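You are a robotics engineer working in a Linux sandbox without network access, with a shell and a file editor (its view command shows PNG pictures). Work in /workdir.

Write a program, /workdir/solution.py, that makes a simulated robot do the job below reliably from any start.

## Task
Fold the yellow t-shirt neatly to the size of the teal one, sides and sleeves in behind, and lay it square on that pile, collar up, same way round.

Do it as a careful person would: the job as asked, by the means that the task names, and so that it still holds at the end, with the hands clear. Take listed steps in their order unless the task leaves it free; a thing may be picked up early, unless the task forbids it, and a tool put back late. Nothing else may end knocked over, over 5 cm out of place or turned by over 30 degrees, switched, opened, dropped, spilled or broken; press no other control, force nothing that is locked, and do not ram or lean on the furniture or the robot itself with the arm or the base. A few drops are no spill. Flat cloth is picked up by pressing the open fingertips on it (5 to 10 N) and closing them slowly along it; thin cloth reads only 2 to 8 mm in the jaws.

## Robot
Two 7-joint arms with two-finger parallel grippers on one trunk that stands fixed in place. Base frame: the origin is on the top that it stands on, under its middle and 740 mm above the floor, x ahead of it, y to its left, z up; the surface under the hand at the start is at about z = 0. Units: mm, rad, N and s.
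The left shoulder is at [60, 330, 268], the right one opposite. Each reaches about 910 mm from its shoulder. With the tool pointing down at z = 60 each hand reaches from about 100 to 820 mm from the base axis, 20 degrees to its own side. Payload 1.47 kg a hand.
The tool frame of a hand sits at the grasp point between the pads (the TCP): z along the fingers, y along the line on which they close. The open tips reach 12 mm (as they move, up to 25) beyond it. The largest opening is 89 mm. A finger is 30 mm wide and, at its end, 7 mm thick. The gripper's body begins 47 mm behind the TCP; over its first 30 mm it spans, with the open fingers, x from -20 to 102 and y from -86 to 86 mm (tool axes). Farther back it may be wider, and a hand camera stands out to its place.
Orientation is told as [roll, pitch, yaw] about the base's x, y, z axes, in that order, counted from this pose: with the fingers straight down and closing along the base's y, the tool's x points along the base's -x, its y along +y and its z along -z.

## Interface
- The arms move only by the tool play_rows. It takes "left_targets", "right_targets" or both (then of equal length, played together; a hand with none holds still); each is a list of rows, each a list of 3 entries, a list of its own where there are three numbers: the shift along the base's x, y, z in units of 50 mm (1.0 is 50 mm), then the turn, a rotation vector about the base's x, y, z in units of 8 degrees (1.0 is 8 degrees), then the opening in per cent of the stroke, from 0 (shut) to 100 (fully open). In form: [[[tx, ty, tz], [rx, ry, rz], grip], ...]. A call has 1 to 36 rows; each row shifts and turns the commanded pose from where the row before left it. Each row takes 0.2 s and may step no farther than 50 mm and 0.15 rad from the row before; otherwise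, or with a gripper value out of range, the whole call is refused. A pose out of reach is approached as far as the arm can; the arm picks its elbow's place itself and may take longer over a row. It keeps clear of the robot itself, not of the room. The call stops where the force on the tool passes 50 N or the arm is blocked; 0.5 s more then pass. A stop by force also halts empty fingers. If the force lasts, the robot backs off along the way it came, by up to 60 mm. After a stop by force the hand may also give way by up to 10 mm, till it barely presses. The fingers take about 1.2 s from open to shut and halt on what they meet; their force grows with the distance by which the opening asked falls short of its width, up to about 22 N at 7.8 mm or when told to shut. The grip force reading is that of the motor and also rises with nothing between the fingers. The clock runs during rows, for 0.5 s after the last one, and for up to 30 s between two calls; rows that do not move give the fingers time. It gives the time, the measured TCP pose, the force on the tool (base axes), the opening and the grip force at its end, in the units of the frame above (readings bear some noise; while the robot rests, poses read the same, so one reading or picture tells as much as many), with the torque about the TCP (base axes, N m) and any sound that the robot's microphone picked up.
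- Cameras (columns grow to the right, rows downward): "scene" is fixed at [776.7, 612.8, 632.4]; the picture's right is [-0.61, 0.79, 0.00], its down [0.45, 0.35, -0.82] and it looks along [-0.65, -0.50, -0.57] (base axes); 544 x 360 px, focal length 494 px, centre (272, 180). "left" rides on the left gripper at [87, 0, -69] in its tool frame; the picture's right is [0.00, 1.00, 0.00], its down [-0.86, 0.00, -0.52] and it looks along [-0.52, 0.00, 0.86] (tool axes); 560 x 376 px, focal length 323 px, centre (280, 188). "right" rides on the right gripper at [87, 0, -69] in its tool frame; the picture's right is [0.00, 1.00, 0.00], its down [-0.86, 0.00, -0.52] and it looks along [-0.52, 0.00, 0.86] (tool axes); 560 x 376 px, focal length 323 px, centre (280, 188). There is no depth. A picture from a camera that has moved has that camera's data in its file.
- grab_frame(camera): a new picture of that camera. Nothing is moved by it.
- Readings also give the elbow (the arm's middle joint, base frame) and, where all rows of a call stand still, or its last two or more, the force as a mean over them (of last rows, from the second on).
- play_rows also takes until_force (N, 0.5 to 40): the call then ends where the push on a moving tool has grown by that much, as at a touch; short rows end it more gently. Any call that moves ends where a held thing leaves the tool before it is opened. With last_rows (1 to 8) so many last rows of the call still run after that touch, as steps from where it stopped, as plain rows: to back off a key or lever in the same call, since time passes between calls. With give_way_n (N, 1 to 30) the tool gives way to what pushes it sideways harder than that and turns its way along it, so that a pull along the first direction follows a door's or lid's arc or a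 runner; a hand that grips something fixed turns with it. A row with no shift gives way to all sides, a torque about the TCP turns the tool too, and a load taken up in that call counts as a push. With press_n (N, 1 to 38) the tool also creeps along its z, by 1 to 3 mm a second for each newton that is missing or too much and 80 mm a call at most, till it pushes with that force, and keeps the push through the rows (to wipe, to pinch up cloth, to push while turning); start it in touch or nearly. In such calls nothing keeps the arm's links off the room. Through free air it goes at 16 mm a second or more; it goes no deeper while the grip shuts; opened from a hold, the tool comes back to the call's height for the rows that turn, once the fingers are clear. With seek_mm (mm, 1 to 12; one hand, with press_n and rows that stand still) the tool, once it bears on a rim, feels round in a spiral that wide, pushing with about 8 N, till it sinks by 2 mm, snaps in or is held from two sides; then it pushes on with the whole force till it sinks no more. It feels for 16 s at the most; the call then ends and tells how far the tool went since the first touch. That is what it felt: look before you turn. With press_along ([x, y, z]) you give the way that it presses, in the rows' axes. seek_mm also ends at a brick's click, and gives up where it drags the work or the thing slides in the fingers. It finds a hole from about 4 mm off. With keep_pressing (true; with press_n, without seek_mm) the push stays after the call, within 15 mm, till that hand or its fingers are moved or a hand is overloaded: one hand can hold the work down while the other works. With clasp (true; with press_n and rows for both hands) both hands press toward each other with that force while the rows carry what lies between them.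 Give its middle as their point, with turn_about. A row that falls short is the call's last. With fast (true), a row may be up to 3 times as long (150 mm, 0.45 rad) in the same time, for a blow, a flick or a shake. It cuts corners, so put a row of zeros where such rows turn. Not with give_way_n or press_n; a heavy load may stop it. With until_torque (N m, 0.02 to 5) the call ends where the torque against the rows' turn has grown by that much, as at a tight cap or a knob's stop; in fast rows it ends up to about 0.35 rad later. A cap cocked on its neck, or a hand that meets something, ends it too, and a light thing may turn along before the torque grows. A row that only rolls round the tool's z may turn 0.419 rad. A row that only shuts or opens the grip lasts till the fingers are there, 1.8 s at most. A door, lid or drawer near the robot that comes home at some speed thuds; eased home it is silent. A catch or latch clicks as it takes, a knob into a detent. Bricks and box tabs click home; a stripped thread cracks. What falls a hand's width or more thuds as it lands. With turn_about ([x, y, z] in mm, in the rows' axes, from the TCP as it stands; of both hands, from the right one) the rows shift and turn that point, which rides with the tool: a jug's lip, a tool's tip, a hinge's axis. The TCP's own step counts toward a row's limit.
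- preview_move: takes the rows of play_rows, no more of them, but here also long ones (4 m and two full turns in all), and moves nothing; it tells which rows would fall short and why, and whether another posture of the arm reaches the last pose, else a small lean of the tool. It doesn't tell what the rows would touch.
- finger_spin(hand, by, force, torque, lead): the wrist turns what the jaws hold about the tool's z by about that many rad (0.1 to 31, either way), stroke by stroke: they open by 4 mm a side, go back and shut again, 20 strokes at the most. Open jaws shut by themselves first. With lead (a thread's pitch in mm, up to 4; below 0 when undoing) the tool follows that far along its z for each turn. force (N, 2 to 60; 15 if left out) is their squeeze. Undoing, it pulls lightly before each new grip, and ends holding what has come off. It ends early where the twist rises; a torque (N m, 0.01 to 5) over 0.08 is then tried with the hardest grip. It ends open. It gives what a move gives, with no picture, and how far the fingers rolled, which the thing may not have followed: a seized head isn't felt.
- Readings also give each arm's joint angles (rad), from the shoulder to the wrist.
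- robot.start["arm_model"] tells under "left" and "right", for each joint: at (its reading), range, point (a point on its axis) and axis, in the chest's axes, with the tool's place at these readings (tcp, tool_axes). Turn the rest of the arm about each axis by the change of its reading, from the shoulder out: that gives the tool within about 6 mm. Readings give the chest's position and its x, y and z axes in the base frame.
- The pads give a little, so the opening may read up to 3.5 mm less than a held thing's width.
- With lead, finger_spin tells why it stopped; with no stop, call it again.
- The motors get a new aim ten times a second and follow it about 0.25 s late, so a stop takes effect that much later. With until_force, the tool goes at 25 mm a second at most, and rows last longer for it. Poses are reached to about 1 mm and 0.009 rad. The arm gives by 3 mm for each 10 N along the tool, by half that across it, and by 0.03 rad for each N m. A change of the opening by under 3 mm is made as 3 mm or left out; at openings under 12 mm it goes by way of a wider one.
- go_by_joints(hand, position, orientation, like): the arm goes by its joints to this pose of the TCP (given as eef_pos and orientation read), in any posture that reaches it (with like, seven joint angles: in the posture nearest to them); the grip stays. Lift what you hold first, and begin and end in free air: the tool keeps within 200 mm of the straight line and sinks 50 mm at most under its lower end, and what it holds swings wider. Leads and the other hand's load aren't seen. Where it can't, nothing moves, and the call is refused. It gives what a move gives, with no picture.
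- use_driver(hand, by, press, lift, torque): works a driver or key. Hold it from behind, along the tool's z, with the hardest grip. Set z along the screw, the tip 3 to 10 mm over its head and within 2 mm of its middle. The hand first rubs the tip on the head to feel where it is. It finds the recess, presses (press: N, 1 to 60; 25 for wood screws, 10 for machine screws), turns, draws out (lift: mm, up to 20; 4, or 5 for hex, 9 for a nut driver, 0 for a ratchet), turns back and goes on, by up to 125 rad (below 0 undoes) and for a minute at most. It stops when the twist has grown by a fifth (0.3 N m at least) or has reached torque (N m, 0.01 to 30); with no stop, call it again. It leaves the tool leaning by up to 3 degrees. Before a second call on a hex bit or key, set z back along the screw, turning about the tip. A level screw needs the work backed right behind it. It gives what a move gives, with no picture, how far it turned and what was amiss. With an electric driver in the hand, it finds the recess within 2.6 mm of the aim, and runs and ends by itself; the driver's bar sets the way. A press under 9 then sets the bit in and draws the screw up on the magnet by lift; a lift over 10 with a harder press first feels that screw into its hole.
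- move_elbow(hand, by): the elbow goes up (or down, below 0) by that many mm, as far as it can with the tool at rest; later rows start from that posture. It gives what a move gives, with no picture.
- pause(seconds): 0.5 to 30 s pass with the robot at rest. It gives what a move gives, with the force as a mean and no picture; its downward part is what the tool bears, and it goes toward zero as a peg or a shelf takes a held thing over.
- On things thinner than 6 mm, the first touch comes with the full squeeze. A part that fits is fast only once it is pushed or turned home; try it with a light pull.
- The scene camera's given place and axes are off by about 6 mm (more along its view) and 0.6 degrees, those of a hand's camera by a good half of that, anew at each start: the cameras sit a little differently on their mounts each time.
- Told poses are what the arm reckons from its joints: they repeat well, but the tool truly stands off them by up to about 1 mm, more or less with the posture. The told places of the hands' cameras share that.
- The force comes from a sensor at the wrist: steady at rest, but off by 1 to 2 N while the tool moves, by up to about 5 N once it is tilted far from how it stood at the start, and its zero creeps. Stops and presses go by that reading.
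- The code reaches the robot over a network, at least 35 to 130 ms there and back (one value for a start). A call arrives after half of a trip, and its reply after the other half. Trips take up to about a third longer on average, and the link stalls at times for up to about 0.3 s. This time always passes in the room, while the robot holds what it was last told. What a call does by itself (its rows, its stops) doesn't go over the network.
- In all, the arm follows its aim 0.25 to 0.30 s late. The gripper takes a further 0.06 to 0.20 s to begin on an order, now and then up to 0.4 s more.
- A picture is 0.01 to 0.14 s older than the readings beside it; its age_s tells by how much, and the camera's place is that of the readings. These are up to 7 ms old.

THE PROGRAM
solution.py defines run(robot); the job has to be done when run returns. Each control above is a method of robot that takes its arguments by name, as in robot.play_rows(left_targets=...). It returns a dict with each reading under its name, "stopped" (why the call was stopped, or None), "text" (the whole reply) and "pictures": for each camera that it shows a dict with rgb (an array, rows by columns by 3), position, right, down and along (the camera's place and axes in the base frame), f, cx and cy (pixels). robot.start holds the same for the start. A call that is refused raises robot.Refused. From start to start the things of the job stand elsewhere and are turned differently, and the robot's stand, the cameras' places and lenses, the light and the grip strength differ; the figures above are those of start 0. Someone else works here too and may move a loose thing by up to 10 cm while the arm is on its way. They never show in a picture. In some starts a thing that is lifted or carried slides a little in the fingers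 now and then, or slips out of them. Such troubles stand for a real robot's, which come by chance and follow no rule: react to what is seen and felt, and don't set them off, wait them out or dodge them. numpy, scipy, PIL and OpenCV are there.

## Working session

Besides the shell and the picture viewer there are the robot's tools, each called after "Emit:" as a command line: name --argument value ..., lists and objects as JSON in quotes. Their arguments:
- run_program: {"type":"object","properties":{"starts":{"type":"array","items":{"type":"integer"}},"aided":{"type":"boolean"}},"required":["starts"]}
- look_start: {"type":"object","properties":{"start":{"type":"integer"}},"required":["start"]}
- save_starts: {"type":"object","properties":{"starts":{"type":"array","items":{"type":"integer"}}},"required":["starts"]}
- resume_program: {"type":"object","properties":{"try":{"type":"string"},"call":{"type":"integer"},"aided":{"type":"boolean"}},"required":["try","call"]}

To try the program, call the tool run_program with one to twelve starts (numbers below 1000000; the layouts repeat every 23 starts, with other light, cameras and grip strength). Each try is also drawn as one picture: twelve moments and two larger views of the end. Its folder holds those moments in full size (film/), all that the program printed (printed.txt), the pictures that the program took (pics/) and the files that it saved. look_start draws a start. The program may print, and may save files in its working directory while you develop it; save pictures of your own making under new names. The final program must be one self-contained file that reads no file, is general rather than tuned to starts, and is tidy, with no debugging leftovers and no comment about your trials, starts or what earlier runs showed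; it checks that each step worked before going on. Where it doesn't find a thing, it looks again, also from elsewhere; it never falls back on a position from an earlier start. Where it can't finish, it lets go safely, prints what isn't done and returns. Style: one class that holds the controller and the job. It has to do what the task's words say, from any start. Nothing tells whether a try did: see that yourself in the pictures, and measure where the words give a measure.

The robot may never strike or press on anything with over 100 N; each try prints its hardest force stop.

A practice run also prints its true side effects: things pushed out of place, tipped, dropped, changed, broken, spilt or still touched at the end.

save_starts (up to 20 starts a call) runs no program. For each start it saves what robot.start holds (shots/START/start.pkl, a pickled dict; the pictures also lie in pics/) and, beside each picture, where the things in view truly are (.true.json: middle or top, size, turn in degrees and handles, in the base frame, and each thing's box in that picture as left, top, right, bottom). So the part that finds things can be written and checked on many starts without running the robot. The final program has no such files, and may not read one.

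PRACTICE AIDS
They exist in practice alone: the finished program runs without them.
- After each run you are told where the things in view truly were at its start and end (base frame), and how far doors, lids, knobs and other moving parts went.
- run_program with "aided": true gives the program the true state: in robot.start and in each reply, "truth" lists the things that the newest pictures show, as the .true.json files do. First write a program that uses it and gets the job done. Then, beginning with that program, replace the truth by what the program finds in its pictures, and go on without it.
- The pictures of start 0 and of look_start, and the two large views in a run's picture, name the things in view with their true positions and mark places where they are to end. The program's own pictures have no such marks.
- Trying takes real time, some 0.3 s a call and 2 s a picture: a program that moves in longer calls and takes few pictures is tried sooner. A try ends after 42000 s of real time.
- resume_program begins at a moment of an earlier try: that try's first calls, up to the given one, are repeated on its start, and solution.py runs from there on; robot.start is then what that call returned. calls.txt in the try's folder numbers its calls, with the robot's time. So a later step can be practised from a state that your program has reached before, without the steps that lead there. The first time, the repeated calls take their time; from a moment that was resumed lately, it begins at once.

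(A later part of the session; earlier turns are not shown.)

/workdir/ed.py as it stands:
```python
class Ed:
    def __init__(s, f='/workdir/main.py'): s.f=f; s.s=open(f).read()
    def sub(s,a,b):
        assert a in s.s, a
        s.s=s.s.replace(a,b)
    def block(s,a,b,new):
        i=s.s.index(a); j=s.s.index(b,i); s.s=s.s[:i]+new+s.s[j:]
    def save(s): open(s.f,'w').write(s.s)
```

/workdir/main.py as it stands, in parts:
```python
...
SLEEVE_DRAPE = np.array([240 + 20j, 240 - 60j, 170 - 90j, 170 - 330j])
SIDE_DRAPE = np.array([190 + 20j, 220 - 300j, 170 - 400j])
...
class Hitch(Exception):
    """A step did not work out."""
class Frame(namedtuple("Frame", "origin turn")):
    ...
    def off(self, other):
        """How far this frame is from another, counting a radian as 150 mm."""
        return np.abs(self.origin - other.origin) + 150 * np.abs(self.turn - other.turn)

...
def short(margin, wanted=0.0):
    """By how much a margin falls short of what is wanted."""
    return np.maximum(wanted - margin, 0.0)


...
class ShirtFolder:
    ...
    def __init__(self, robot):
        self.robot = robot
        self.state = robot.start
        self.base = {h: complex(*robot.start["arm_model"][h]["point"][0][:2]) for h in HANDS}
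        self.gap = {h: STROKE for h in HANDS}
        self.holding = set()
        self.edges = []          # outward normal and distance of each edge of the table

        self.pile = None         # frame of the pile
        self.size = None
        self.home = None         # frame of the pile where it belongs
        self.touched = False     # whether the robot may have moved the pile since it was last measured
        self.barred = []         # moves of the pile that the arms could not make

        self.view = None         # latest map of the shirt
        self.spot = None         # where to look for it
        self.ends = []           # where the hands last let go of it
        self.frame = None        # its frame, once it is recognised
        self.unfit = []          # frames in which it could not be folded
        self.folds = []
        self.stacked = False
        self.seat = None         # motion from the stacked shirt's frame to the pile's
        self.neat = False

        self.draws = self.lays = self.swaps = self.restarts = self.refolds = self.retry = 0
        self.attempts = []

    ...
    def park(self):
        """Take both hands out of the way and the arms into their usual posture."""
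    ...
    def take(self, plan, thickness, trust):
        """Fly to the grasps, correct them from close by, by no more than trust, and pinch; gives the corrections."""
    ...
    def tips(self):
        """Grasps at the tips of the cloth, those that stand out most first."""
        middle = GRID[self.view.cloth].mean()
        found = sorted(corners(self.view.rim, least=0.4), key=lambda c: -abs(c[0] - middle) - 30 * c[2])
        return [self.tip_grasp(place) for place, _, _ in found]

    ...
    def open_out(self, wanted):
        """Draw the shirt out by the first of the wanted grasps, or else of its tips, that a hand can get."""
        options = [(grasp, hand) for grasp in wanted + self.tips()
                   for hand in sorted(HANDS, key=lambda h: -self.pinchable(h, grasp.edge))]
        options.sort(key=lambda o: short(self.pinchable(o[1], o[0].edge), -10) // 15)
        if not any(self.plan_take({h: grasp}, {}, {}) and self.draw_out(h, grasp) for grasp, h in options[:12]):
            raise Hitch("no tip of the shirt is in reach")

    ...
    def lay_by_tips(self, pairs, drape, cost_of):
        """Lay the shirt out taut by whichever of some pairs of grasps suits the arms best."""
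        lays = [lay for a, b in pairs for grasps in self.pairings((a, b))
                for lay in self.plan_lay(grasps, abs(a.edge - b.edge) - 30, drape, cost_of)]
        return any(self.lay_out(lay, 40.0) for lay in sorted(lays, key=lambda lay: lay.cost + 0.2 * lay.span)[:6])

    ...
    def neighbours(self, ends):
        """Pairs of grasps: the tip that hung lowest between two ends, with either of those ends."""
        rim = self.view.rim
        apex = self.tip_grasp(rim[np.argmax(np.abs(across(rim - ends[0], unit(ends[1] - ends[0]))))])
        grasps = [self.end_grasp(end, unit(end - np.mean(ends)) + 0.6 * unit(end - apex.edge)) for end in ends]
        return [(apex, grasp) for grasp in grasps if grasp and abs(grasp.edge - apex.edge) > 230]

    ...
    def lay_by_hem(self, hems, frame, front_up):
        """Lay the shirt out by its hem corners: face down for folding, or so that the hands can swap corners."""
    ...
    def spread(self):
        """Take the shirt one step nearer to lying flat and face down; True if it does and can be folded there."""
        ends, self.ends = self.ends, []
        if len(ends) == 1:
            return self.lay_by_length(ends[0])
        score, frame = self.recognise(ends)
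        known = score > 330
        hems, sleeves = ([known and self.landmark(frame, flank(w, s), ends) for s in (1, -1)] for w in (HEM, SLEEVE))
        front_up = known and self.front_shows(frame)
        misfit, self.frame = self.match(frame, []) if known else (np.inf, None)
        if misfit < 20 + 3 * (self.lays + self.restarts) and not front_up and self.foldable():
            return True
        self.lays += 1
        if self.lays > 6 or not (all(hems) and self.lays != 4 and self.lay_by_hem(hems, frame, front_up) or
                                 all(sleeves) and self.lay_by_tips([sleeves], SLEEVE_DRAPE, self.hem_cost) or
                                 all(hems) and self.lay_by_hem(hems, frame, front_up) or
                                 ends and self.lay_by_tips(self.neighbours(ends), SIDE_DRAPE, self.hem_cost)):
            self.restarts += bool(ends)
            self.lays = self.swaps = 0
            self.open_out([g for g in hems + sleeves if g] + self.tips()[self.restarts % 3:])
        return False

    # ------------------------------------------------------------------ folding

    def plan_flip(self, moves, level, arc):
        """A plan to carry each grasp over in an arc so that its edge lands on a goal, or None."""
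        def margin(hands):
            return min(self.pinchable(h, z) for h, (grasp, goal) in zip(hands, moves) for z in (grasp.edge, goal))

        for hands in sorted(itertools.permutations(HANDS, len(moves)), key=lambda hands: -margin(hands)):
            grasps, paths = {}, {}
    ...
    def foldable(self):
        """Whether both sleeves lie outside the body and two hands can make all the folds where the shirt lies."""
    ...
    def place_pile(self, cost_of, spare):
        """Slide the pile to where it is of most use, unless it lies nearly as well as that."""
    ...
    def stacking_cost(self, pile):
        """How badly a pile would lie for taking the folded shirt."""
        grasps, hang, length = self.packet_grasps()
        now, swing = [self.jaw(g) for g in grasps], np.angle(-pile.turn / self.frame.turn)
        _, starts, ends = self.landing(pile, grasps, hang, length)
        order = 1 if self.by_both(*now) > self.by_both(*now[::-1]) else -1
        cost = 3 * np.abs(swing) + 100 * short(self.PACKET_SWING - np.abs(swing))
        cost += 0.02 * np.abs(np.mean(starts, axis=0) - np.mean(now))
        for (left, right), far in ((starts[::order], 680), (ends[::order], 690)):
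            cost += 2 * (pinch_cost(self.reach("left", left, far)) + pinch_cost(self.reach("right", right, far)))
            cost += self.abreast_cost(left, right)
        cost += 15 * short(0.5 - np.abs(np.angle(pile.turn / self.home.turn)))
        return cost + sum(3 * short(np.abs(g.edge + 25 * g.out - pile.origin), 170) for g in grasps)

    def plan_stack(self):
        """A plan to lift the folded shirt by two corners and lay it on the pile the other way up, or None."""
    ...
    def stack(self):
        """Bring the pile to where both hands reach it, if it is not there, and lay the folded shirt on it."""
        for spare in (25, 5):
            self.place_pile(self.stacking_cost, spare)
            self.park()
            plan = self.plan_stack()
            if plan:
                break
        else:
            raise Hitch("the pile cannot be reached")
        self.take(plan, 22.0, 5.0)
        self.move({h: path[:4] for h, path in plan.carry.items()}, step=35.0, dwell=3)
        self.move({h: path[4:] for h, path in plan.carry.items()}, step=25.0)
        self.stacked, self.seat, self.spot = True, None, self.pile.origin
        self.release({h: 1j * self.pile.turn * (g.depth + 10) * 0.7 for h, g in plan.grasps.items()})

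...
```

```bash
cd /workdir && python3 - <<'E'
from ed import Ed
e=Ed('main.py')
e.block('''        if misfit < 20 + 3 * (self.lays + self.restarts)''','''    # ------------------------------------------------------------------ folding''','''        if misfit < 20 + 2 * self.lays + 3 * self.restarts and not front_up and self.foldable():
            return True
        self.lays += 1
        # A corner of the hem that hung free is a true one; one that was held may be doubled over.
        held = sum(any(abs(grasp.edge - end) < 90 for end in ends) for grasp in hems if grasp)
        promising = not held or misfit < (45 if self.lays < 4 else 25)
        if self.lays > 6 or not (all(hems) and promising and self.lay_by_hem(hems, frame, front_up) or
                                 all(sleeves) and self.lay_by_tips([sleeves], SLEEVE_DRAPE, self.hem_cost) or
                                 all(hems) and (held < 2 or misfit < 45) and self.lay_by_hem(hems, frame, front_up) or
                                 ends and held < 2 and self.lay_by_tips(self.neighbours(ends), SIDE_DRAPE, self.hem_cost)):
            self.restarts += bool(ends)
            self.lays = self.swaps = 0
            self.open_out([grasp for grasp in sleeves + hems if grasp] + self.tips()[self.restarts % 3:])
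        return False

''')
e.block('''        for spare in (25, 5):''','''        self.take(plan, 22.0, 5.0)''','''        self.place_pile(self.stacking_cost, 25)
        self.park()
        plan = self.plan_stack()
        if plan is None:
            self.unfit.append(self.pile)
            raise Hitch("the pile cannot be reached")
''')
e.sub('''        cost += 15 * short(0.5 - np.abs(np.angle(pile.turn / self.home.turn)))
''','''        cost += 15 * short(0.5 - np.abs(np.angle(pile.turn / self.home.turn)))
        cost += sum(80 * (pile.off(frame) < 70) for frame in self.unfit)
''')
e.sub("# frames in which it could not be folded","# frames in which it could not be folded, or the pile not be loaded")
e.save()
E
awk 'length>120{print FILENAME": "FNR}' main.py; grep -n "def spread" -A28 main.py
```

```text
main.py: 1078
1059:    def spread(self):
1060-        """Take the shirt one step nearer to lying flat and face down; True if it does and can be folded there."""
1061-        ends, self.ends = self.ends, []
1062-        if len(ends) == 1:
1063-            return self.lay_by_length(ends[0])
1064-        score, frame = self.recognise(ends)
1065-        known = score > 330
1066-        hems, sleeves = ([known and self.landmark(frame, flank(w, s), ends) for s in (1, -1)] for w in (HEM, SLEEVE))
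1067-        front_up = known and self.front_shows(frame)
1068-        misfit, self.frame = self.match(frame, []) if known else (np.inf, None)
1069-        if misfit < 20 + 2 * self.lays + 3 * self.restarts and not front_up and self.foldable():
1070-            return True
1071-        self.lays += 1
1072-        # A corner of the hem that hung free is a true one; one that was held may be doubled over.
1073-        held = sum(any(abs(grasp.edge - end) < 90 for end in ends) for grasp in hems if grasp)
1074-        promising = not held or misfit < (45 if self.lays < 4 else 25)
1075-        if self.lays > 6 or not (all(hems) and promising and self.lay_by_hem(hems, frame, front_up) or
1076-                                 all(sleeves) and self.lay_by_tips([sleeves], SLEEVE_DRAPE, self.hem_cost) or
1077-                                 all(hems) and (held < 2 or misfit < 45) and self.lay_by_hem(hems, frame, front_up) or
1078-                                 ends and held < 2 and self.lay_by_tips(self.neighbours(ends), SIDE_DRAPE, self.hem_cost)):
1079-            self.restarts += bool(ends)
1080-            self.lays = self.swaps = 0
1081-            self.open_out([grasp for grasp in sleeves + hems if grasp] + self.tips()[self.restarts % 3:])
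1082-        return False
1083-
1084-    # ------------------------------------------------------------------ folding
1085-
1086-    def plan_flip(self, moves, level, arc):
1087-        """A plan to carry each grasp over in an arc so that its edge lands on a goal, or None."""
```

```bash
cd /workdir && ls && wc -l main.py && awk 'length>120{print FILENAME": "FNR": "length}' main.py && sed -n 1070,1085p main.py
```

```text
base.py
dev.py
devtail.py
ed.py
exp.py
m.sh
main.py
main_008.py
main_010.py
main_014.py
main_015.py
main_016.py
main_017.py
main_017pre.py
main_017ref.py
main_v0.py
mi.sh
mk.py
mm.sh
mock0.py
mon.log
mon.sh
mosaic.py
off.py
pics
pk.py
reach.json
runs
sheet.py
shots
sim
solution.py
start0
t009.py
t011.py
t012.py
t016.py
t_fold.py
t_rec.py
t_rec2.py
t_room.py
t_stack.py
t_table.py
view
viz.py
1536 main.py
main.py: 1078: 123
            return True
        self.lays += 1
        # A corner of the hem that hung free is a true one; one that was held may be doubled over.
        held = sum(any(abs(grasp.edge - end) < 90 for end in ends) for grasp in hems if grasp)
        promising = not held or misfit < (45 if self.lays < 4 else 25)
        if self.lays > 6 or not (all(hems) and promising and self.lay_by_hem(hems, frame, front_up) or
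                                 all(sleeves) and self.lay_by_tips([sleeves], SLEEVE_DRAPE, self.hem_cost) or
                                 all(hems) and (held < 2 or misfit < 45) and self.lay_by_hem(hems, frame, front_up) or
                                 ends and held < 2 and self.lay_by_tips(self.neighbours(ends), SIDE_DRAPE, self.hem_cost)):
            self.restarts += bool(ends)
            self.lays = self.swaps = 0
            self.open_out([grasp for grasp in sleeves + hems if grasp] + self.tips()[self.restarts % 3:])
        return False

    # ------------------------------------------------------------------ folding
```

```bash
cd /workdir && sed -n 1,420p main.py
```

```text
"""Spread the yellow t-shirt, fold it to the size of the teal one and lay it on that pile.

Places and directions on the table are complex numbers, x + iy in mm.  Places on the shirt are
u + iv: u across from its middle, v down from its collar.  A Frame maps the one to the other.
"""
import contextlib
import itertools
from collections import namedtuple

import cv2
import numpy as np
from scipy.ndimage import distance_transform_edt
from scipy.spatial import cKDTree
from scipy.spatial.transform import Rotation

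HANDS = ("left", "right")
OTHER = {"left": "right", "right": "left"}
SIDE = {"left": 1, "right": -1}
DOWN = np.diag([-1.0, 1.0, -1.0])
STROKE = 89.0
TIP = 24.0
TIP_BY_GAP = (22, 44, 62, 89), (24.5, 23.3, 20.0, 12.0)
FINGER = 7.0
HOVER = 75.0
PILE_TOP = 42.0
PILE_RIM = 10 + 14j
POSTURE = [-0.87, -0.58, 0.0, 2.29, 0.0, 1.43, 0.0]

QUARTERS = 1j ** np.arange(4)
CELL = 2.0
CORNER = -200 - 900j
GRID = CORNER + CELL * (np.arange(640)[:, None] + 1j * np.arange(1000))

COLLAR, SHOULDER, SLEEVE, CUFF, ARMPIT, HEM = 49 + 0j, 140 + 44j, 248 + 112j, 204 + 196j, 160 + 186j, 158 + 437j
HALF = np.array([10j, COLLAR, 55 + 12j, SHOULDER, SLEEVE, CUFF, ARMPIT, HEM])
PATTERN = np.r_[HALF, -HALF[:0:-1].conj()]

# One half of the table area that the shirt brushes over when it is laid down behind two hands.
DIAGONAL_DRAPE = np.array([250 + 20j, 170 - 310j])
SLEEVE_DRAPE = np.array([240 + 20j, 240 - 60j, 170 - 90j, 170 - 330j])
SIDE_DRAPE = np.array([190 + 20j, 220 - 300j, 170 - 400j])
HEM_DRAPE = np.array([160 + 20j, 160 - 225j, 215 - 225j, 225 - 360j, 130 - 422j])

# Shares of its length and of its height at the poses of a stroke that folds the cloth over.
FOLDING_STROKE = (0.04, 0.3), (0.22, 0.8), (0.5, 1), (0.78, 0.75), (0.96, 0.25), (1, 0)

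Pose = namedtuple("Pose", "at height yaw lean gap", defaults=(None, None, None, None, None))
Grasp = namedtuple("Grasp", "edge out depth gap")
Plan = namedtuple("Plan", "grasps level flight carry")
Lay = namedtuple("Lay", "cost grasps frame side span drape swap", defaults=[False])
View = namedtuple("View", "seen cloth ink teal rim")
Top = namedtuple("Top", "frame size rim printed")


class Hitch(Exception):
    """A step did not work out."""


class Frame(namedtuple("Frame", "origin turn")):
    """A place and a direction on the table, or arrays of them."""

    def world(self, w):
        return self.origin + self.turn * w

    def local(self, z):
        return (z - self.origin) / self.turn

    def pick(self, index):
        return Frame(self.origin[index], self.turn[index])

    def joined(self, other):
        return Frame(np.append(self.origin, other.origin), np.append(self.turn, other.turn))

    def off(self, other):
        """How far this frame is from another, counting a radian as 150 mm."""
        return np.abs(self.origin - other.origin) + 150 * np.abs(self.turn - other.turn)

    def advanced(self, shift, angle):
        """This frame after a steady motion, given in its own axes."""
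        chord = shift * np.exp(0.5j * angle) * np.sinc(angle / 2 / np.pi)
        return Frame(self.world(chord), self.turn * np.exp(1j * angle))

    def motion_to(self, goal):
        """The steady motion, as shift and angle, that takes this frame to another."""
        angle = np.angle(goal.turn / self.turn)
        return self.local(goal.origin) * np.exp(-0.5j * angle) / np.sinc(angle / 2 / np.pi), angle


def row(gap, shift=(0, 0, 0), spin=(0, 0, 0)):
    """A row for play_rows from the gap of the jaws and a shift in mm and a rotation vector in degrees."""
    return [np.divide(shift, 50).tolist(), np.divide(spin, 8).tolist(), float(gap / STROKE * 100)]


def unit(z):
    return z / np.maximum(np.abs(z), 1e-9)


def along(z, direction):
    return (z * np.conj(direction)).real


def across(z, direction):
    return (z * np.conj(direction)).imag


def flank(w, side):
    """A place on the shirt, mirrored if side is -1."""
    return side * np.real(w) + 1j * np.imag(w)


def xy(z):
    return np.stack([np.real(z), np.imag(z)], -1)


def nearest(angle, to, period=2 * np.pi):
    """An angle, changed by whole periods to lie near another."""
    return to + (angle - to + period / 2) % period - period / 2


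def short(margin, wanted=0.0):
    """By how much a margin falls short of what is wanted."""
    return np.maximum(wanted - margin, 0.0)


def pinch_cost(margin):
    return short(margin, 12) + 0.1 * short(margin, 70)


def combinations(*axes):
    return [axis.ravel() for axis in np.meshgrid(*axes)]


def best_few(cost, frames, count, spacing=80.0):
    """Indices of the cheapest frames that differ clearly from one another."""
    cost, found = cost.copy(), []
    for _ in range(count):
        found.append(cost.argmin())
        cost[frames.off(frames.pick(found[-1])) < spacing] = np.inf
    return np.array(found)


def miss(frames, goal):
    """Cost of leaving the pile at some frames and not at its goal."""
    shift, turn = np.abs(frames.origin - goal.origin), np.abs(frames.turn - goal.turn)
    return 0.4 * shift + 50 * turn + 3 * short(22 - shift) + 300 * short(0.22 - turn)


def off_segment(z, a, b):
    return np.abs(a + (b - a) * np.clip(((z - a) / (b - a + 1e-9)).real, 0, 1) - z)


def trace(polygon, step):
    """Evenly spaced points round a closed polygon."""
    loop = np.r_[polygon, polygon[:1]]
    length = np.r_[0, np.cumsum(np.abs(np.diff(loop)))]
    return np.interp(np.arange(0, length[-1] - step / 2, step), length, loop)


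def cells(z):
    """Rows and columns of places in a map of the table."""
    k = (np.asarray(z) - CORNER) / CELL
    return (np.rint(k.real).astype(int).clip(0, GRID.shape[0] - 1),
            np.rint(k.imag).astype(int).clip(0, GRID.shape[1] - 1))


def paint(polygon):
    rows, columns = cells(polygon)
    return cv2.fillPoly(np.zeros(GRID.shape, np.uint8), [np.c_[columns, rows].astype(np.int32)], 1) > 0


def morph(mask, operation, size):
    disc = cv2.getStructuringElement(cv2.MORPH_ELLIPSE, (int(size / CELL) | 1,) * 2)
    return cv2.morphologyEx(mask.astype(np.uint8), operation, disc) > 0


def outline(mask):
    """The anticlockwise rim of the largest patch in a map, or None."""
    contours = cv2.findContours(mask.astype(np.uint8), cv2.RETR_EXTERNAL, cv2.CHAIN_APPROX_NONE)[0]
    contour = max(contours, key=cv2.contourArea, default=None)
    if contour is None or cv2.contourArea(contour) * CELL ** 2 < 900:
        return None
    rim = GRID[contour[:, 0, 1], contour[:, 0, 0]]
    rim = (np.roll(rim, 1) + rim + np.roll(rim, -1)) / 3
    return trace(rim if across(np.roll(rim, -1), rim).sum() > 0 else rim[::-1], 4.0)


def corners(rim, reach=7, least=0.6):
    """Place, outward direction and sharpness of the convex corners of a rim."""
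    ahead, behind = unit(np.roll(rim, -reach) - rim), unit(rim - np.roll(rim, reach))
    bend = np.angle(ahead * behind.conj())
    peak = np.max([np.roll(bend, k) for k in range(-reach, reach + 1)], axis=0)
    return [(rim[k], unit(behind[k] - ahead[k]), bend[k]) for k in np.nonzero((bend == peak) & (bend > least))[0]]


def register(rim, shape, frame, limits=(30, 20, 14, 10, 8, 8)):
    """Move a frame so that the polygon lies on the rim; gives the frame and the rim points that agree."""
    points = trace(shape, 4.0)
    tangents, tree = unit(np.roll(points, -1) - np.roll(points, 1)), cKDTree(xy(points))
    heading = unit(np.roll(rim, -3) - np.roll(rim, 3))
    for limit in limits:
        w = frame.local(rim)
        distance, k = tree.query(xy(w))
        agree = (distance < limit) & (along(heading / frame.turn, tangents[k]) > 0.9)
        if agree.sum() < 10:
            break
        w, k = w[agree], k[agree]
        middle, normal = w.mean(), 1j * tangents[k]
        system = np.c_[normal.real, normal.imag, along(1j * (w - middle), normal) / 100]
        step = np.linalg.solve(system.T @ system + np.eye(3), system.T @ along(w - points[k], normal))
        twist = np.exp(1j * step[2] / 100)
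        frame = Frame(frame.world(middle * (1 - twist) + step[0] + 1j * step[1]), frame.turn * twist)
    return frame, agree


class ShirtFolder:
    """Drives the two arms and does the job one step at a time, with a look at the result after each step."""

    PATIENCE = 1800.0            # s, after which the job is given up
    REFOLDS = 2                  # how often a shirt that lies badly on the pile is folded anew
    MISFIT = 45.0                # largest error in the outline of a partly folded shirt
    FLAW = 22.0                  # largest error in the edges of the shirt on the pile

    PINCH_PRESS = 7.0            # N
    CORNER_GRASP = (34.0, 50.0)  # the inner finger's depth in the cloth, and the gap of the jaws
    SIDE_GRASP = (24.0, 39.0)
    HEM_GRASP = (24.0, 40.0)
    PACKET_GRASP = (45.0, 62.0)

    SIDE_ARC, HALF_ARC = 0.33, 0.3    # height of a folding stroke as a share of its length
    SIDE_ALLOW, HALF_ALLOW = 3.0, 6.0  # cloth taken up by a crease

    PACKET_INSET = 24.0          # distance of the grasps from the sides of the folded shirt
    PACKET_TILT = 0.12           # lean of the fingers that take it
    PACKET_PEEL = 110.0          # how far the hands go towards the collar as they lift it
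    PACKET_SWING = 1.5           # largest turn while it is carried
    PACKET_DRAG = 15.0           # how far it is drawn over the pile to straighten it
    PACKET_DROP = 22.0           # height above the pile at which it is let go

    SLIDE_PRESS = 18.0           # N, so that the shirts of the pile slide as one
    PUSH_LEAN = 0.08             # nearly upright fingers do not wedge under the pile
    PUSH_HEIGHT = -7.0           # leaves the open fingertips just above the table
    GYRATION = 140.0             # how strongly the pushed pile resists turning

    def __init__(self, robot):
        self.robot = robot
        self.state = robot.start
        self.base = {h: complex(*robot.start["arm_model"][h]["point"][0][:2]) for h in HANDS}
        self.gap = {h: STROKE for h in HANDS}
        self.holding = set()
        self.edges = []          # outward normal and distance of each edge of the table

        self.pile = None         # frame of the pile
        self.size = None
        self.home = None         # frame of the pile where it belongs
        self.touched = False     # whether the robot may have moved the pile since it was last measured
        self.barred = []         # moves of the pile that the arms could not make

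        self.view = None         # latest map of the shirt
        self.spot = None         # where to look for it
        self.ends = []           # where the hands last let go of it
        self.frame = None        # its frame, once it is recognised
        self.unfit = []          # frames in which it could not be folded, or the pile not be loaded
        self.folds = []
        self.stacked = False
        self.seat = None         # motion from the stacked shirt's frame to the pile's
        self.neat = False

        self.draws = self.lays = self.swaps = self.restarts = self.refolds = self.retry = 0
        self.attempts = []

    # ------------------------------------------------------------------ moving

    def bearing(self, hand, at):
        return np.angle(at - self.base[hand])

    def tool(self, hand):
        """Measured place and rotation of the tool frame."""
        turn = Rotation.from_euler("xyz", self.state[hand + "_orientation"]).as_matrix() @ DOWN
        return np.array(self.state[hand + "_eef_pos"], float), turn

    def pose(self, hand):
        """Measured pose: the fingertips' place, the side the camera is on and the way the fingers lean."""
        place, turn = self.tool(hand)
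        tip = place + TIP * turn[:, 2]
        at = complex(*tip[:2])
        lean = unit(complex(*turn[:2, 2])) * np.arccos(np.clip(-turn[2, 2], -1, 1))
        upright = Rotation.from_rotvec([-lean.imag, lean.real, 0]).apply(turn[:, 0])
        wound = self.bearing(hand, at) + SIDE[hand] * self.state[hand + "_joint angles"][6]
        return Pose(at, tip[2], nearest(np.arctan2(upright[1], upright[0]), wound), lean, self.gap[hand])

    @staticmethod
    def tool_at(pose):
        turn = Rotation.from_rotvec([pose.lean.imag, -pose.lean.real, 0]) * Rotation.from_euler("z", pose.yaw + np.pi)
        turn = turn.as_matrix() @ DOWN
        return np.r_[xy(pose.at), pose.height] - TIP * turn[:, 2], turn

    def stretch_lean(self, hand, at, height):
        """The least lean of the fingers away from the arm's base with which the arm reaches a place."""
        lean = np.radians(np.arange(71))
        out = abs(at - self.base[hand]) - 271 * np.sin(lean) - 76 * np.cos(lean)
        wrist = np.hypot(out, height - 268 + 271 * np.cos(lean) - 76 * np.sin(lean))
        return lean[np.argmin(wrist.clip(615))] * unit(at - self.base[hand])

    def complete(self, hand, path):
        """Fill what the poses of a path leave open from the pose before; the lean comes from the reach."""
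        poses = [self.pose(hand)]
        for pose in path:
            lean = pose.lean
            pose = Pose(*(old if new is None else new for new, old in zip(pose, poses[-1])))
            if lean is None:
                pose = pose._replace(lean=self.stretch_lean(hand, pose.at, pose.height))
            poses.append(pose)
        return poses

    def rows(self, paths, step, turn, dwell=0):
        """Rows for play_rows that take the hands along paths of equally many poses."""
        poses = {h: self.complete(h, path) for h, path in paths.items()}
        rows = {h: [] for h in paths}
        last = {h: self.tool(h) for h in paths}
        for k in range(len(next(iter(paths.values())))):
            legs = {h: (poses[h][k], poses[h][k + 1]) for h in paths}
            count = int(max(max(np.hypot(abs(b.at - a.at), b.height - a.height) / step,
                                (abs(b.yaw - a.yaw) + abs(b.lean - a.lean)) / turn) for a, b in legs.values())) + 1
            for (h, (a, b)), share in itertools.product(legs.items(), np.arange(1, count + 1) / count):
                place, rotation = self.tool_at(Pose(*(p + (q - p) * share for p, q in zip(a, b))))
                spin = Rotation.from_matrix(rotation @ last[h][1].T).as_rotvec(degrees=True)
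                rows[h].append(row(b.gap, place - last[h][0], spin))
                last[h] = place, rotation
        return {h: rows[h] + [row(poses[h][-1].gap)] * dwell for h in paths}

    def play(self, rows, **options):
        """Run rows, in as many calls as it takes; False if cloth that merely clung to empty fingers ended them."""
        for k in range(0, len(next(iter(rows.values()))), 36):
            part = {h: r[k:k + 36] for h, r in rows.items()}
            self.state = self.robot.play_rows(**{h + "_targets": r for h, r in part.items()}, **options)
            self.gap.update({h: r[-1][2] * STROKE / 100 for h, r in part.items()})
            if self.state["stopped"]:
                if "until_force" in options:
                    break
                if self.holding or "left the tool" not in self.state["stopped"]:
                    raise Hitch(self.state["stopped"])
                return False
        return True

    def move(self, paths, step=45.0, dwell=0, **options):
        """Follow the paths; checks that the hands arrived and still hold what they held."""
        poses = {h: self.complete(h, path) for h, path in paths.items()}
        self.touched |= any(self.off_pile(pose.at) < 250 for hand in self.holding & set(poses) for pose in poses[hand])
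        if not self.play(self.rows(paths, step, 0.135, dwell), **options):
            track = np.array([[(*xy(p.at), p.height) for p in path] for path in poses.values()])
            now = np.array([[(*xy(p.at), p.height)] for p in map(self.pose, poses)])
            legs, done = np.diff(track, axis=1), now - track[:, :-1]
            detour = np.linalg.norm(done, axis=2) + np.linalg.norm(legs - done, axis=2) - np.linalg.norm(legs, axis=2)
            reached = detour.sum(axis=0).argmin()
            return self.move({h: path[reached + 1:] for h, path in poses.items()}, step, dwell, **options)
        for hand in self.holding:
            if self.gap[hand] == 0 and self.state[hand + "_gripper_width"] < 0.7:
                raise Hitch(f"the cloth slipped from the {hand} hand")
        for hand, path in poses.items():
            now = self.pose(hand)
            if not options and np.hypot(abs(now.at - path[-1].at), now.height - path[-1].height) > 30:
                raise Hitch(f"the {hand} hand fell short")

    def feasible(self, paths):
        rows = self.rows(paths, 400.0, 1.0)
        try:
            reply = self.robot.preview_move(**{h + "_targets": r[:36] for h, r in rows.items()})
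        except self.robot.Refused:
            return True
        return "fall short" not in reply["text"]

    def swing(self, hand, start, end, heights):
        """Poses at the given heights on the way from one place to another, round the arm's base and the mast."""
        base, poses = self.base[hand], []
        for k, height in enumerate(heights):
            share = (k + 1) / (len(heights) + 1)
            radius = np.interp(share, (0, 1), (abs(start - base), abs(end - base)))
            angle = np.interp(share, (0, 1), (self.bearing(hand, start), self.bearing(hand, end)))
            at = base + max(radius, 250) * np.exp(1j * angle)
            poses.append(Pose(max(at.real, min(170, 340 - 1.2 * abs(at.imag))) + 1j * at.imag, height))
        return poses

    def raised(self, hand, height, shift=0j):
        """The pose of a hand at another height, leaning no less than the reach demands."""
        now = self.pose(hand)
        at = now.at + shift
        return Pose(at, height, lean=max(now.lean, self.stretch_lean(hand, at, height), key=abs))

    def flight(self, hand, goal):
        """Poses that take a hand to a goal, well above the table."""
        now, goal = self.pose(hand), self.complete(hand, [goal])[-1]
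        path, shares = [self.raised(hand, max(now.height, HOVER + 25))], np.array([1, 2]) / 3
        heights = np.maximum(now.height + (goal.height - now.height) * shares, HOVER + 45)
        for share, pose in zip(shares, self.swing(hand, now.at, goal.at, heights)):
            lean = max(now.lean + (goal.lean - now.lean) * share, self.stretch_lean(hand, *pose[:2]), key=abs)
            path.append(pose._replace(yaw=now.yaw + (goal.yaw - now.yaw) * share, lean=lean, gap=goal.gap))
        return path + [goal]

    def rest(self, hand):
        angle = SIDE[hand] * np.radians(50)
        return Pose(self.base[hand] + 310 * np.exp(1j * angle), 300.0, angle, 0j, STROKE)

    def approach(self, goals, then=None):
        """Flight paths to the goals if they, and the paths to follow, can be run; an idle hand makes way."""
        paths = {h: self.flight(h, goal) + (then[h] if then else []) for h, goal in goals.items()}
        idle = [h for h in HANDS if h not in goals and h not in self.holding]
        for hand in idle:
            paths[hand] = self.flight(hand, self.rest(hand)) + [Pose()] * (len(paths[OTHER[hand]]) - 4)
        return {h: path[:4] for h, path in paths.items()} if self.feasible(paths) else None

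    def fly(self, goals):
        paths = self.approach(goals)
        if paths is None and not self.holding:
            self.park()
            paths = self.approach(goals)
        if paths is None:
            raise Hitch("no clear way for the arms")
        self.move(paths)

    def park(self):
```

```bash
cd /workdir && sed -n 420,800p main.py
```

```text
    def park(self):
        """Take both hands out of the way and the arms into their usual posture."""
        for hands in (HANDS, HANDS[:1], HANDS[1:]):
            low = {h: [self.raised(h, HOVER + 50)] for h in hands if self.pose(h).height < HOVER}
            try:
                if low:
                    self.move(low)
            except Hitch:
                for hand in low:
                    self.raise_elbow(hand)
        for hands in (HANDS, HANDS[:1], HANDS[1:], HANDS[:1]):
            paths = {h: self.flight(h, self.rest(h)) for h in hands if not self.resting(h)}
            if paths and self.feasible(paths):
                with contextlib.suppress(Hitch):
                    self.move(paths)
        for hand in sorted(HANDS, key=lambda h: abs(self.pose(h).at - self.base[h])):
            if not self.resting(hand) or np.abs(np.subtract(self.state[hand + "_joint angles"], POSTURE)).max() > 0.3:
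                place, turn = self.tool_at(self.rest(hand))
                angles = Rotation.from_matrix(turn @ DOWN).as_euler("xyz")
                with contextlib.suppress(self.robot.Refused):
                    self.state = self.robot.go_by_joints(hand=hand, position=place.tolist(),
                                                         orientation=angles.tolist(), like=POSTURE)

    def raise_elbow(self, hand):
        if abs(self.state[hand + "_joint angles"][2]) > 0.4:
            with contextlib.suppress(self.robot.Refused):
                self.state = self.robot.move_elbow(hand=hand, by=300)

    def resting(self, hand):
        return abs(self.pose(hand).at - self.rest(hand).at) < 20

    # ------------------------------------------------------------------ seeing

    def picture(self, hand, level=0.0):
        """Maps of one camera's colours on the plane at a height, and of where they are valid."""
        shot = self.robot.grab_frame(camera=hand)["pictures"][hand]
        rgb = np.asarray(shot["rgb"], np.float32)
        rays = np.dstack([GRID.real, GRID.imag, np.full(GRID.shape, level)]) - shot["position"]
        depth = np.maximum(rays @ shot["along"], 1.0)
        columns = (shot["cx"] - 0.5 + shot["f"] * (rays @ shot["right"]) / depth).astype(np.float32)
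        rows = (shot["cy"] - 0.5 + shot["f"] * (rays @ shot["down"]) / depth).astype(np.float32)
        free = np.ones(rgb.shape[:2], np.float32)
        if self.gap[hand] < STROKE - 5:
            free[212:] = 0
        finger = np.array([[0, 376], [30, 340], [100, 232], [160, 232], [182, 310], [155, 376]])
        cv2.fillPoly(free, [finger, finger * [-1, 1] + [rgb.shape[1], 0]], 0)
        rgb, free = (cv2.remap(image, columns, rows, cv2.INTER_LINEAR) for image in (rgb, free))
        return rgb + 4, free > 0.99

    def interpret(self, pictures):
        """Sort the colours of pictures into yellow cloth, its print and the teal shirt."""
        votes, count = np.zeros((3,) + GRID.shape), 0
        for rgb, valid in pictures:
            red, green, blue = np.log(cv2.GaussianBlur(rgb, (0, 0), 0.7)).transpose(2, 0, 1)
            warmth, yellowness = red - green, green - blue - 0.7 * (red - green)
            wood = valid & (warmth > 0.05) & (yellowness < 0.55)
            level = np.clip(np.median(yellowness[wood]), 0.15, 0.4) if wood.any() else 0.28
            lit = np.maximum(red, green) > np.log(45)
            yellow = (yellowness > level + 0.33) & (warmth > 0.03) & (red > np.log(28))
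            ink = lit & (((warmth > 0.62) & (yellowness < 0.3)) | (green - blue < 0.24))
            votes += np.stack([yellow, ink, (warmth < -0.3) & (green > np.log(30))]) * valid
            count = count + valid
        yellow, ink, teal = votes > 0.49 * np.maximum(count, 1)
        yellow = morph(yellow & (self.on_table(GRID) > -12), cv2.MORPH_OPEN, 6)
        ink &= morph(yellow, cv2.MORPH_CLOSE, 64)
        rim = outline(morph(yellow | ink, cv2.MORPH_CLOSE, 10))
        cloth = np.zeros(GRID.shape, bool) if rim is None else paint(rim)
        return View(count > 0, cloth, ink & cloth, teal & ~cloth, rim)

    def lookout(self, hand, at, height, back=40.0):
        """A pose, so far back towards the arm's base, from which the camera sees a place above the fingers."""
        base, out = self.base[hand], unit(at - self.base[hand])
        spot = base + np.clip(abs(at - base) - back, 260, 640) * out
        spot = max(spot.real, min(200, 400 - 1.2 * abs(spot.imag))) + 1j * spot.imag
        sight = at - spot - 42 * out
        lean = np.radians(22) * out + unit(sight) * np.arctan2(abs(sight), height + 120)
        lean += out * short(along(lean, out), abs(self.stretch_lean(hand, spot, height)))
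        return Pose(spot, height, self.bearing(hand, at), lean, STROKE)

    def nearer_hand(self, at):
        return min(HANDS, key=lambda h: abs(abs(at - self.base[h]) - 400))

    def look(self, at, level=3.0, height=500.0):
        """Map the shirt round a place, from further poses for as long as part of it is out of sight."""
        hand, pictures = self.nearer_hand(at), []
        for attempt in range(4):
            self.fly({hand: self.lookout(hand, at, height)})
            pictures.append(self.picture(hand, level))
            view = self.view = self.interpret(pictures)
            if view.rim is None:
                break
            hidden = morph(view.cloth, cv2.MORPH_DILATE, 16) & ~view.seen
            if not hidden.any():
                break
            at = GRID[hidden].mean() + 70j * unit(at - self.base[hand]) * (attempt - 1) * (attempt > 0)
        return view

    def survey(self):
        """Look over the whole table for its edges and the shirt; gives the middle of what shows of the pile."""
        pictures = []
        for spot, lean in ((340 + 200j, 31), (310 + 560j, 35), (570 + 200j, 40)):
            spots = {"left": spot, "right": spot.conjugate()}
            self.fly({h: Pose(at, 480.0, self.bearing(h, at), np.radians(lean) * unit(at - self.base[h]), STROKE)
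                      for h, at in spots.items()})
            pictures += [self.picture(h) for h in HANDS]
        self.edges = []
        self.find_edges(pictures, [self.interpret([p]) for p in pictures])
        view = self.interpret(pictures)
        if view.rim is None:
            raise Hitch("the shirt is not to be seen")
        self.spot, teal = view.rim.mean(), outline(view.teal & (self.on_table(GRID) > 0))
        return self.spot if teal is None or self.stacked else teal.mean()

    def find_edges(self, pictures, views):
        """The table's edges are the long straight lines where the brightness falls away from the robot."""
        places, falls = [], []
        for (rgb, valid), view in zip(pictures, views):
            light = cv2.GaussianBlur(cv2.medianBlur(np.log(rgb[::2, ::2, 0]), 5), (0, 0), 1)
            fall = -(np.gradient(light, axis=0) + 1j * np.gradient(light, axis=1))
            bare = morph(valid, cv2.MORPH_ERODE, 36) & ~morph(view.cloth | view.teal, cv2.MORPH_DILATE, 70)
            keep = bare[::2, ::2] & (np.abs(fall) > 0.02)
            places.append(GRID[::2, ::2][keep])
            falls.append(unit(fall[keep]) * np.minimum(np.abs(fall[keep]) / 0.05, 1))
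        places, falls = np.concatenate(places), np.concatenate(falls)

        def strongest(normal):
            distance, vote = along(places, normal), along(falls, normal)
            keep = (np.abs(vote) > 0.96 * np.abs(falls)) & (distance > 250) & (self.on_table(places) > -20)
            votes = np.convolve(np.bincount((distance[keep] / 4).astype(int), vote[keep], 400), np.ones(3), "same")
            return votes.max(), normal, 4.0 * votes.argmax() + 2

        lines = [strongest(np.exp(1j * angle)) for angle in np.radians(np.arange(-120, 121))]
        _, normal, distance = max(lines, key=lambda line: line[0])
        self.edges.append((normal, distance))
        for side in (1j, -1j, -1):
            votes, side_normal, side_distance = strongest(normal * side)
            if votes > 150:
                self.edges.append((side_normal, side_distance))

    def top_shirt(self, at):
        """Frame, size and outline of the top shirt of the pile, or None; its middle is at 0, its collar towards -v."""
        hand = self.nearer_hand(at)
        for back in (40, 100, -20):
            self.fly({hand: self.lookout(hand, at, 330.0, back)})
            view = self.interpret([self.picture(hand, PILE_TOP + (12 if self.stacked else -4))])
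            plain = view.cloth & ~view.ink if self.stacked else view.teal & (self.on_table(GRID) > -20)
            rim = outline(morph(plain, cv2.MORPH_CLOSE, 12))
            if rim is None:
                continue
            hull = cv2.convexHull(xy(rim).astype(np.float32))
            top, at = paint(hull[:, 0] @ [1, 1j]), rim.mean()
            printed = GRID[morph(top, cv2.MORPH_ERODE, 24) & ~plain & ~(view.cloth & ~view.ink)]
            middle, size, angle = cv2.minAreaRect(hull)
            if (morph(top, cv2.MORPH_DILATE, 12) & ~view.seen).any() or min(size) < 150 or not len(printed):
                continue
            middle, turn = complex(*middle), np.exp(1j * np.radians(angle))
            quarter = max(range(4), key=lambda k: ((printed.mean() - middle) / (turn * 1j ** k)).imag)
            size = complex(*(size[::-1] if quarter % 2 else size))
            return Top(Frame(middle, turn * 1j ** quarter), size, rim, printed)
        return None

    def measure_pile(self, at):
        """Measure the pile near a place; False if it does not show whole there."""
        top = self.top_shirt(at)
        if top is None or self.pile and not self.stacked and abs(top.size + PILE_RIM - self.size) > 16:
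            return False
        if self.pile is None:
            self.home, self.size = top.frame, top.size + PILE_RIM
        self.pile = top.frame.advanced(*self.seat) if self.stacked else top.frame
        return True

    def find_pile(self):
        """Measure the pile where it should be, or else wherever it is; False if the shirt covers part of it."""
        if self.pile and self.measure_pile(self.pile.origin):
            return True
        at = self.survey()
        if self.measure_pile(at):
            return True
        if self.pile is None or self.stacked:
            raise Hitch("the pile cannot be measured")
        if self.off_pile(at) > 0:
            self.pile = self.pile._replace(origin=at)
        return False

    def track_pile(self):
        """Find the pile; if someone else has moved it, its place has moved with it."""
        before = self.pile
        if self.find_pile():
            if before and not self.touched and self.pile.off(before) > 15:
                self.home = Frame(self.home.origin + self.pile.origin - before.origin,
                                  self.home.turn * self.pile.turn / before.turn)
            self.touched = False

    def recognise(self, ends):
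        """Score and frame of the pattern's best fit: to all the cloth, or to what lies behind the ends let go."""
        view = self.view
        if ends:
            line = unit(ends[1] - ends[0])
            line *= np.sign(across(GRID[view.cloth].mean() - ends[0], line))
        inner = GRID[paint(500 + PATTERN)][::37] - 500
        inner = inner[np.abs(inner.real) < 150]
        rim = view.rim[self.on_table(view.rim) > 6]
        best, landmarks = (-np.inf, None), corners(trace(PATTERN, 4.0), least=1.1)
        for (place, out, _), (corner, bisector, _) in itertools.product(corners(view.rim), landmarks):
            frame, agree = register(rim, PATTERN, Frame(place - out / bisector * corner, out / bisector))
            spots = frame.world(inner)
            missing = (self.on_table(spots) > 6) & ~view.cloth[cells(spots)]
            score = agree.sum() - missing.sum()
            if ends:
                agree, missing = agree[across(rim - ends[0], line) > 25], missing[across(spots - ends[0], line) > 50]
                score = max(score, agree.sum() - missing.sum())
            if 4.0 * score > best[0]:
                best = (4.0 * score, frame)
        return best

    # ------------------------------------------------------------------ room and reach

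    def on_table(self, z):
        return np.min([distance - along(z, normal) for normal, distance in self.edges] or [np.abs(z) * 0 + 999], axis=0)

    def off_pile(self, z):
        w = self.pile.local(z)
        x, y = np.abs(w.real) - self.size.real / 2, np.abs(w.imag) - self.size.imag / 2
        return np.hypot(np.maximum(x, 0), np.maximum(y, 0)) + np.minimum(np.maximum(x, y), 0) - 8

    def off_feet(self, z):
        return np.min([np.abs(z - 10) - 55] + [np.abs(z - base) - 65 for base in self.base.values()], axis=0)

    def clear(self, z):
        return np.minimum(self.off_pile(z), self.off_feet(z))

    def brushing(self, frame, half):
        """How far cloth would reach into the pile if it covered a symmetric polygon."""
        rim = trace(np.r_[half, -half[::-1].conj()], 50.0)
        points = np.r_[rim, (rim[::4] + rim.mean()) / 2]
        return short(np.min([self.off_pile(frame.world(w)) for w in points], axis=0), 10)

    def reach(self, hand, z, far=740.0):
        radius = np.abs(z - self.base[hand])
        return np.min([radius - 205, far - radius, np.abs(z) - 130, np.abs(z - self.base[OTHER[hand]]) - 230,
                       np.real(z) - np.minimum(110, 180 - 1.2 * SIDE[hand] * np.imag(z))], axis=0)

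    def pinchable(self, hand, z):
        return np.min([self.reach(hand, z), self.on_table(z) - 22, self.clear(z) - 18], axis=0)

    def apart(self, left, right):
        """By how much the arms clear each other with their hands at these places."""
        a, b = self.base["left"], self.base["right"]
        gap = np.minimum(off_segment(left, b, right), off_segment(right, a, left))
        crossed = (across(b - a, left - a) * across(right - a, left - a) < 0) & \
                  (across(a - b, right - b) * across(left - b, right - b) < 0)
        return np.where(crossed, -gap, gap) - 125

    def by_both(self, left, right):
        return np.min([self.pinchable("left", left), self.pinchable("right", right), self.apart(left, right)], axis=0)

    def by_either(self, *places):
        return np.max([np.min([self.pinchable(h, z) for z in places], axis=0) for h in HANDS], axis=0)

    def by_pair(self, *stages):
        """Margin of the better way to give two hands the pairs of places, one pair after the other."""
        return np.maximum(np.min([self.by_both(a, b) for a, b in stages], axis=0),
                          np.min([self.by_both(b, a) for a, b in stages], axis=0))

    @staticmethod
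    def placements(step=15, side=450):
        """Frames all over the table before the robot, turned every way."""
        x, y, angle = combinations(np.arange(60, 750, step), np.arange(-side, side + 1, step), np.arange(0, 360, 10))
        return Frame(x + 1j * y, np.exp(1j * np.radians(angle)))

    # ------------------------------------------------------------------ handling cloth

    def yaws(self, hand, path, closings, slack):
        """Yaws along a path that close the jaws along the given lines, or within slack of them, the best first."""
        bearings = np.array([self.bearing(hand, pose.at) for pose in path])
        chain = [np.angle(1j * closings[0])]
        for closing in closings[1:]:
            chain.append(nearest(np.angle(1j * closing), chain[-1], np.pi))
        twists = sorted((np.array(chain) + k * np.pi - bearings for k in range(-2, 3)), key=lambda t: np.abs(t).max())
        limits = np.r_[2.95, np.full(len(path) - 1, 2.9 if slack < 1 else 2.5)]
        return [bearings + np.clip(t, -limits, limits)
                for t in twists if abs(t[0]) < 3.4 and np.abs(t).max() < 3.0 + slack]

    def hands_clear(self, left, right):
        """Whether the arms, the grippers and their cameras keep off each other in two poses."""
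        parts, radii = np.array([0, 80, 40j, -40j]), np.array([52, 30, 26, 26])
        a, b = (pose.at + np.exp(1j * pose.yaw) * parts for pose in (left, right))
        return (np.abs(a[:, None] - b) > radii[:, None] + radii + 8).all() and self.apart(left.at, right.at) > -50

    @staticmethod
    def jaw(grasp):
        """Where the fingers meet when they have pinched up the cloth."""
        return grasp.edge - grasp.out * (grasp.depth - FINGER)

    def footing(self, grasp):
        """The height of what the fingers press on for a grasp, or None if they would hit the pile's edge."""
        inner, outer = (self.off_pile(grasp.edge + grasp.out * (reach - grasp.depth + np.array([15j, -15j])))
                        for reach in (-FINGER / 2, grasp.gap + 1.5 * FINGER))
        return PILE_TOP if inner.max() < -14 else 0.0 if min(inner.min(), outer.min()) > 2 else None

    def plan_take(self, grasps, carry, closings, slack=0.55, tilt=0.0):
        """The flight to some grasps and the carry that is to follow, with yaws that the arms can run, or None."""
        level, *others = {self.footing(grasp) for grasp in grasps.values()}
        if level is None or others:
            return None
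        paths, yaws = {}, []
        for hand, (edge, out, depth, gap) in grasps.items():
            at = edge + out * (gap / 2 + FINGER / 2 - depth)
            paths[hand] = [Pose(at, level, lean=-out * tilt if tilt else None, gap=gap)] + carry.get(hand, [])
            yaws.append(self.yaws(hand, paths[hand], [out] + closings.get(hand, []), slack))
        for choice in itertools.product(*yaws):
            turned = {h: [p._replace(yaw=y) for p, y in zip(paths[h], chain)] for h, chain in zip(grasps, choice)}
            if len(grasps) == 2 and not all(self.hands_clear(*poses) for poses in zip(*turned.values())):
                continue
            flight = self.approach({h: path[0]._replace(height=level + HOVER) for h, path in turned.items()}, turned)
            if flight:
                shut = {h: [p._replace(gap=0.0) for p in path[1:]] for h, path in turned.items()}
                return Plan(grasps, level, flight, shut)
        return None

    def take(self, plan, thickness, trust):
        """Fly to the grasps, correct them from close by, by no more than trust, and pinch; gives the corrections."""
        grasps, level, flight, _ = plan
        self.touched |= self.off_pile(self.view.rim).min() < 150
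        self.move(flight)
        errors = {h: self.sight(h, grasps[h].edge, level + thickness / 2) for h in grasps}
        errors = {h: unit(error) * min(abs(error), trust) for h, error in errors.items()}
        above = {h: flight[h][-1]._replace(at=flight[h][-1].at + errors[h]) for h in grasps}
        self.move({h: [above[h]._replace(height=level + thickness + rest) for rest in (25, 12, 4, 0)] for h in grasps})
        self.pinch(grasps)
        return errors

    def sight(self, hand, spot, level):
        """From close by, how far the edge of the cloth lies from where the map has it."""
        close = self.interpret([self.picture(hand, level)])
        top, left = cells(spot)
        maps = [np.pad((2 * view.cloth - 1.0) * view.seen, size)[top:top + 2 * size + 1, left:left + 2 * size + 1]
                for view, size in ((close, 38), (self.view, 25))]
        match = cv2.matchTemplate(*(m.astype(np.float32) for m in maps), cv2.TM_CCORR)
        area = cv2.matchTemplate(*(np.abs(m).astype(np.float32) for m in maps), cv2.TM_CCORR)
        shifts = CELL * (np.arange(-13, 14)[:, None] + 1j * np.arange(-13, 14))
        match = match / np.maximum(area, 500) - 0.002 * np.abs(shifts)
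        if match.max() < 0.55:
            raise Hitch("the shirt is not where it was")
        return shifts.flat[match.argmax()]

    def press(self, hands, force):
        """Lower the fingertips until they bear on what is under them."""
        for _ in range(6):
            self.play({h: [row(self.gap[h])] * 4 for h in hands}, press_n=force)
            if min(self.state[h + "_contact_force"][2] for h in hands) > force / 2:
                return
        raise Hitch("the fingers found nothing to press on")

    def pinch(self, grasps):
        """Press the open tips on the table and sweep the outer finger up to the inner one."""
        for _ in range(3):
            self.press(grasps, self.PINCH_PRESS)
            rows, count = {}, int(max(self.gap[h] for h in grasps) / 8) + 1
            for hand, grasp in grasps.items():
                gaps = np.linspace(self.gap[hand], 0, count + 1)
                sweep = max(gaps[0] - FINGER, 0) / 2 / count
                rises = np.diff(np.interp(gaps, *TIP_BY_GAP)) - sweep * short(along(self.pose(hand).lean, grasp.out))
                rows[hand] = [row(gap, np.r_[xy(-grasp.out * sweep), rise]) for gap, rise in zip(gaps[1:], rises)]
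                rows[hand] += [row(0.0)] * 2
            try:
                self.play(rows, press_n=self.PINCH_PRESS)
            except Hitch:
                self.gap.update({h: self.state[h + "_gripper_width"] for h in grasps})
                continue
            self.holding |= set(grasps)
            if min(self.state[h + "_gripper_width"] for h in grasps) > 0.7:
                return
            break
        raise Hitch("the fingers caught no cloth")

    def release(self, tabs):
        """Open the jaws and stroke each pinched-up tab flat, the way and length given."""
        self.holding -= set(tabs)
        self.move({h: [Pose(lean=self.pose(h).lean, gap=30.0)] for h in tabs}, dwell=1)
        self.move({h: [self.raised(h, self.pose(h).height + rise, tab) for rise in (3, HOVER)]
```

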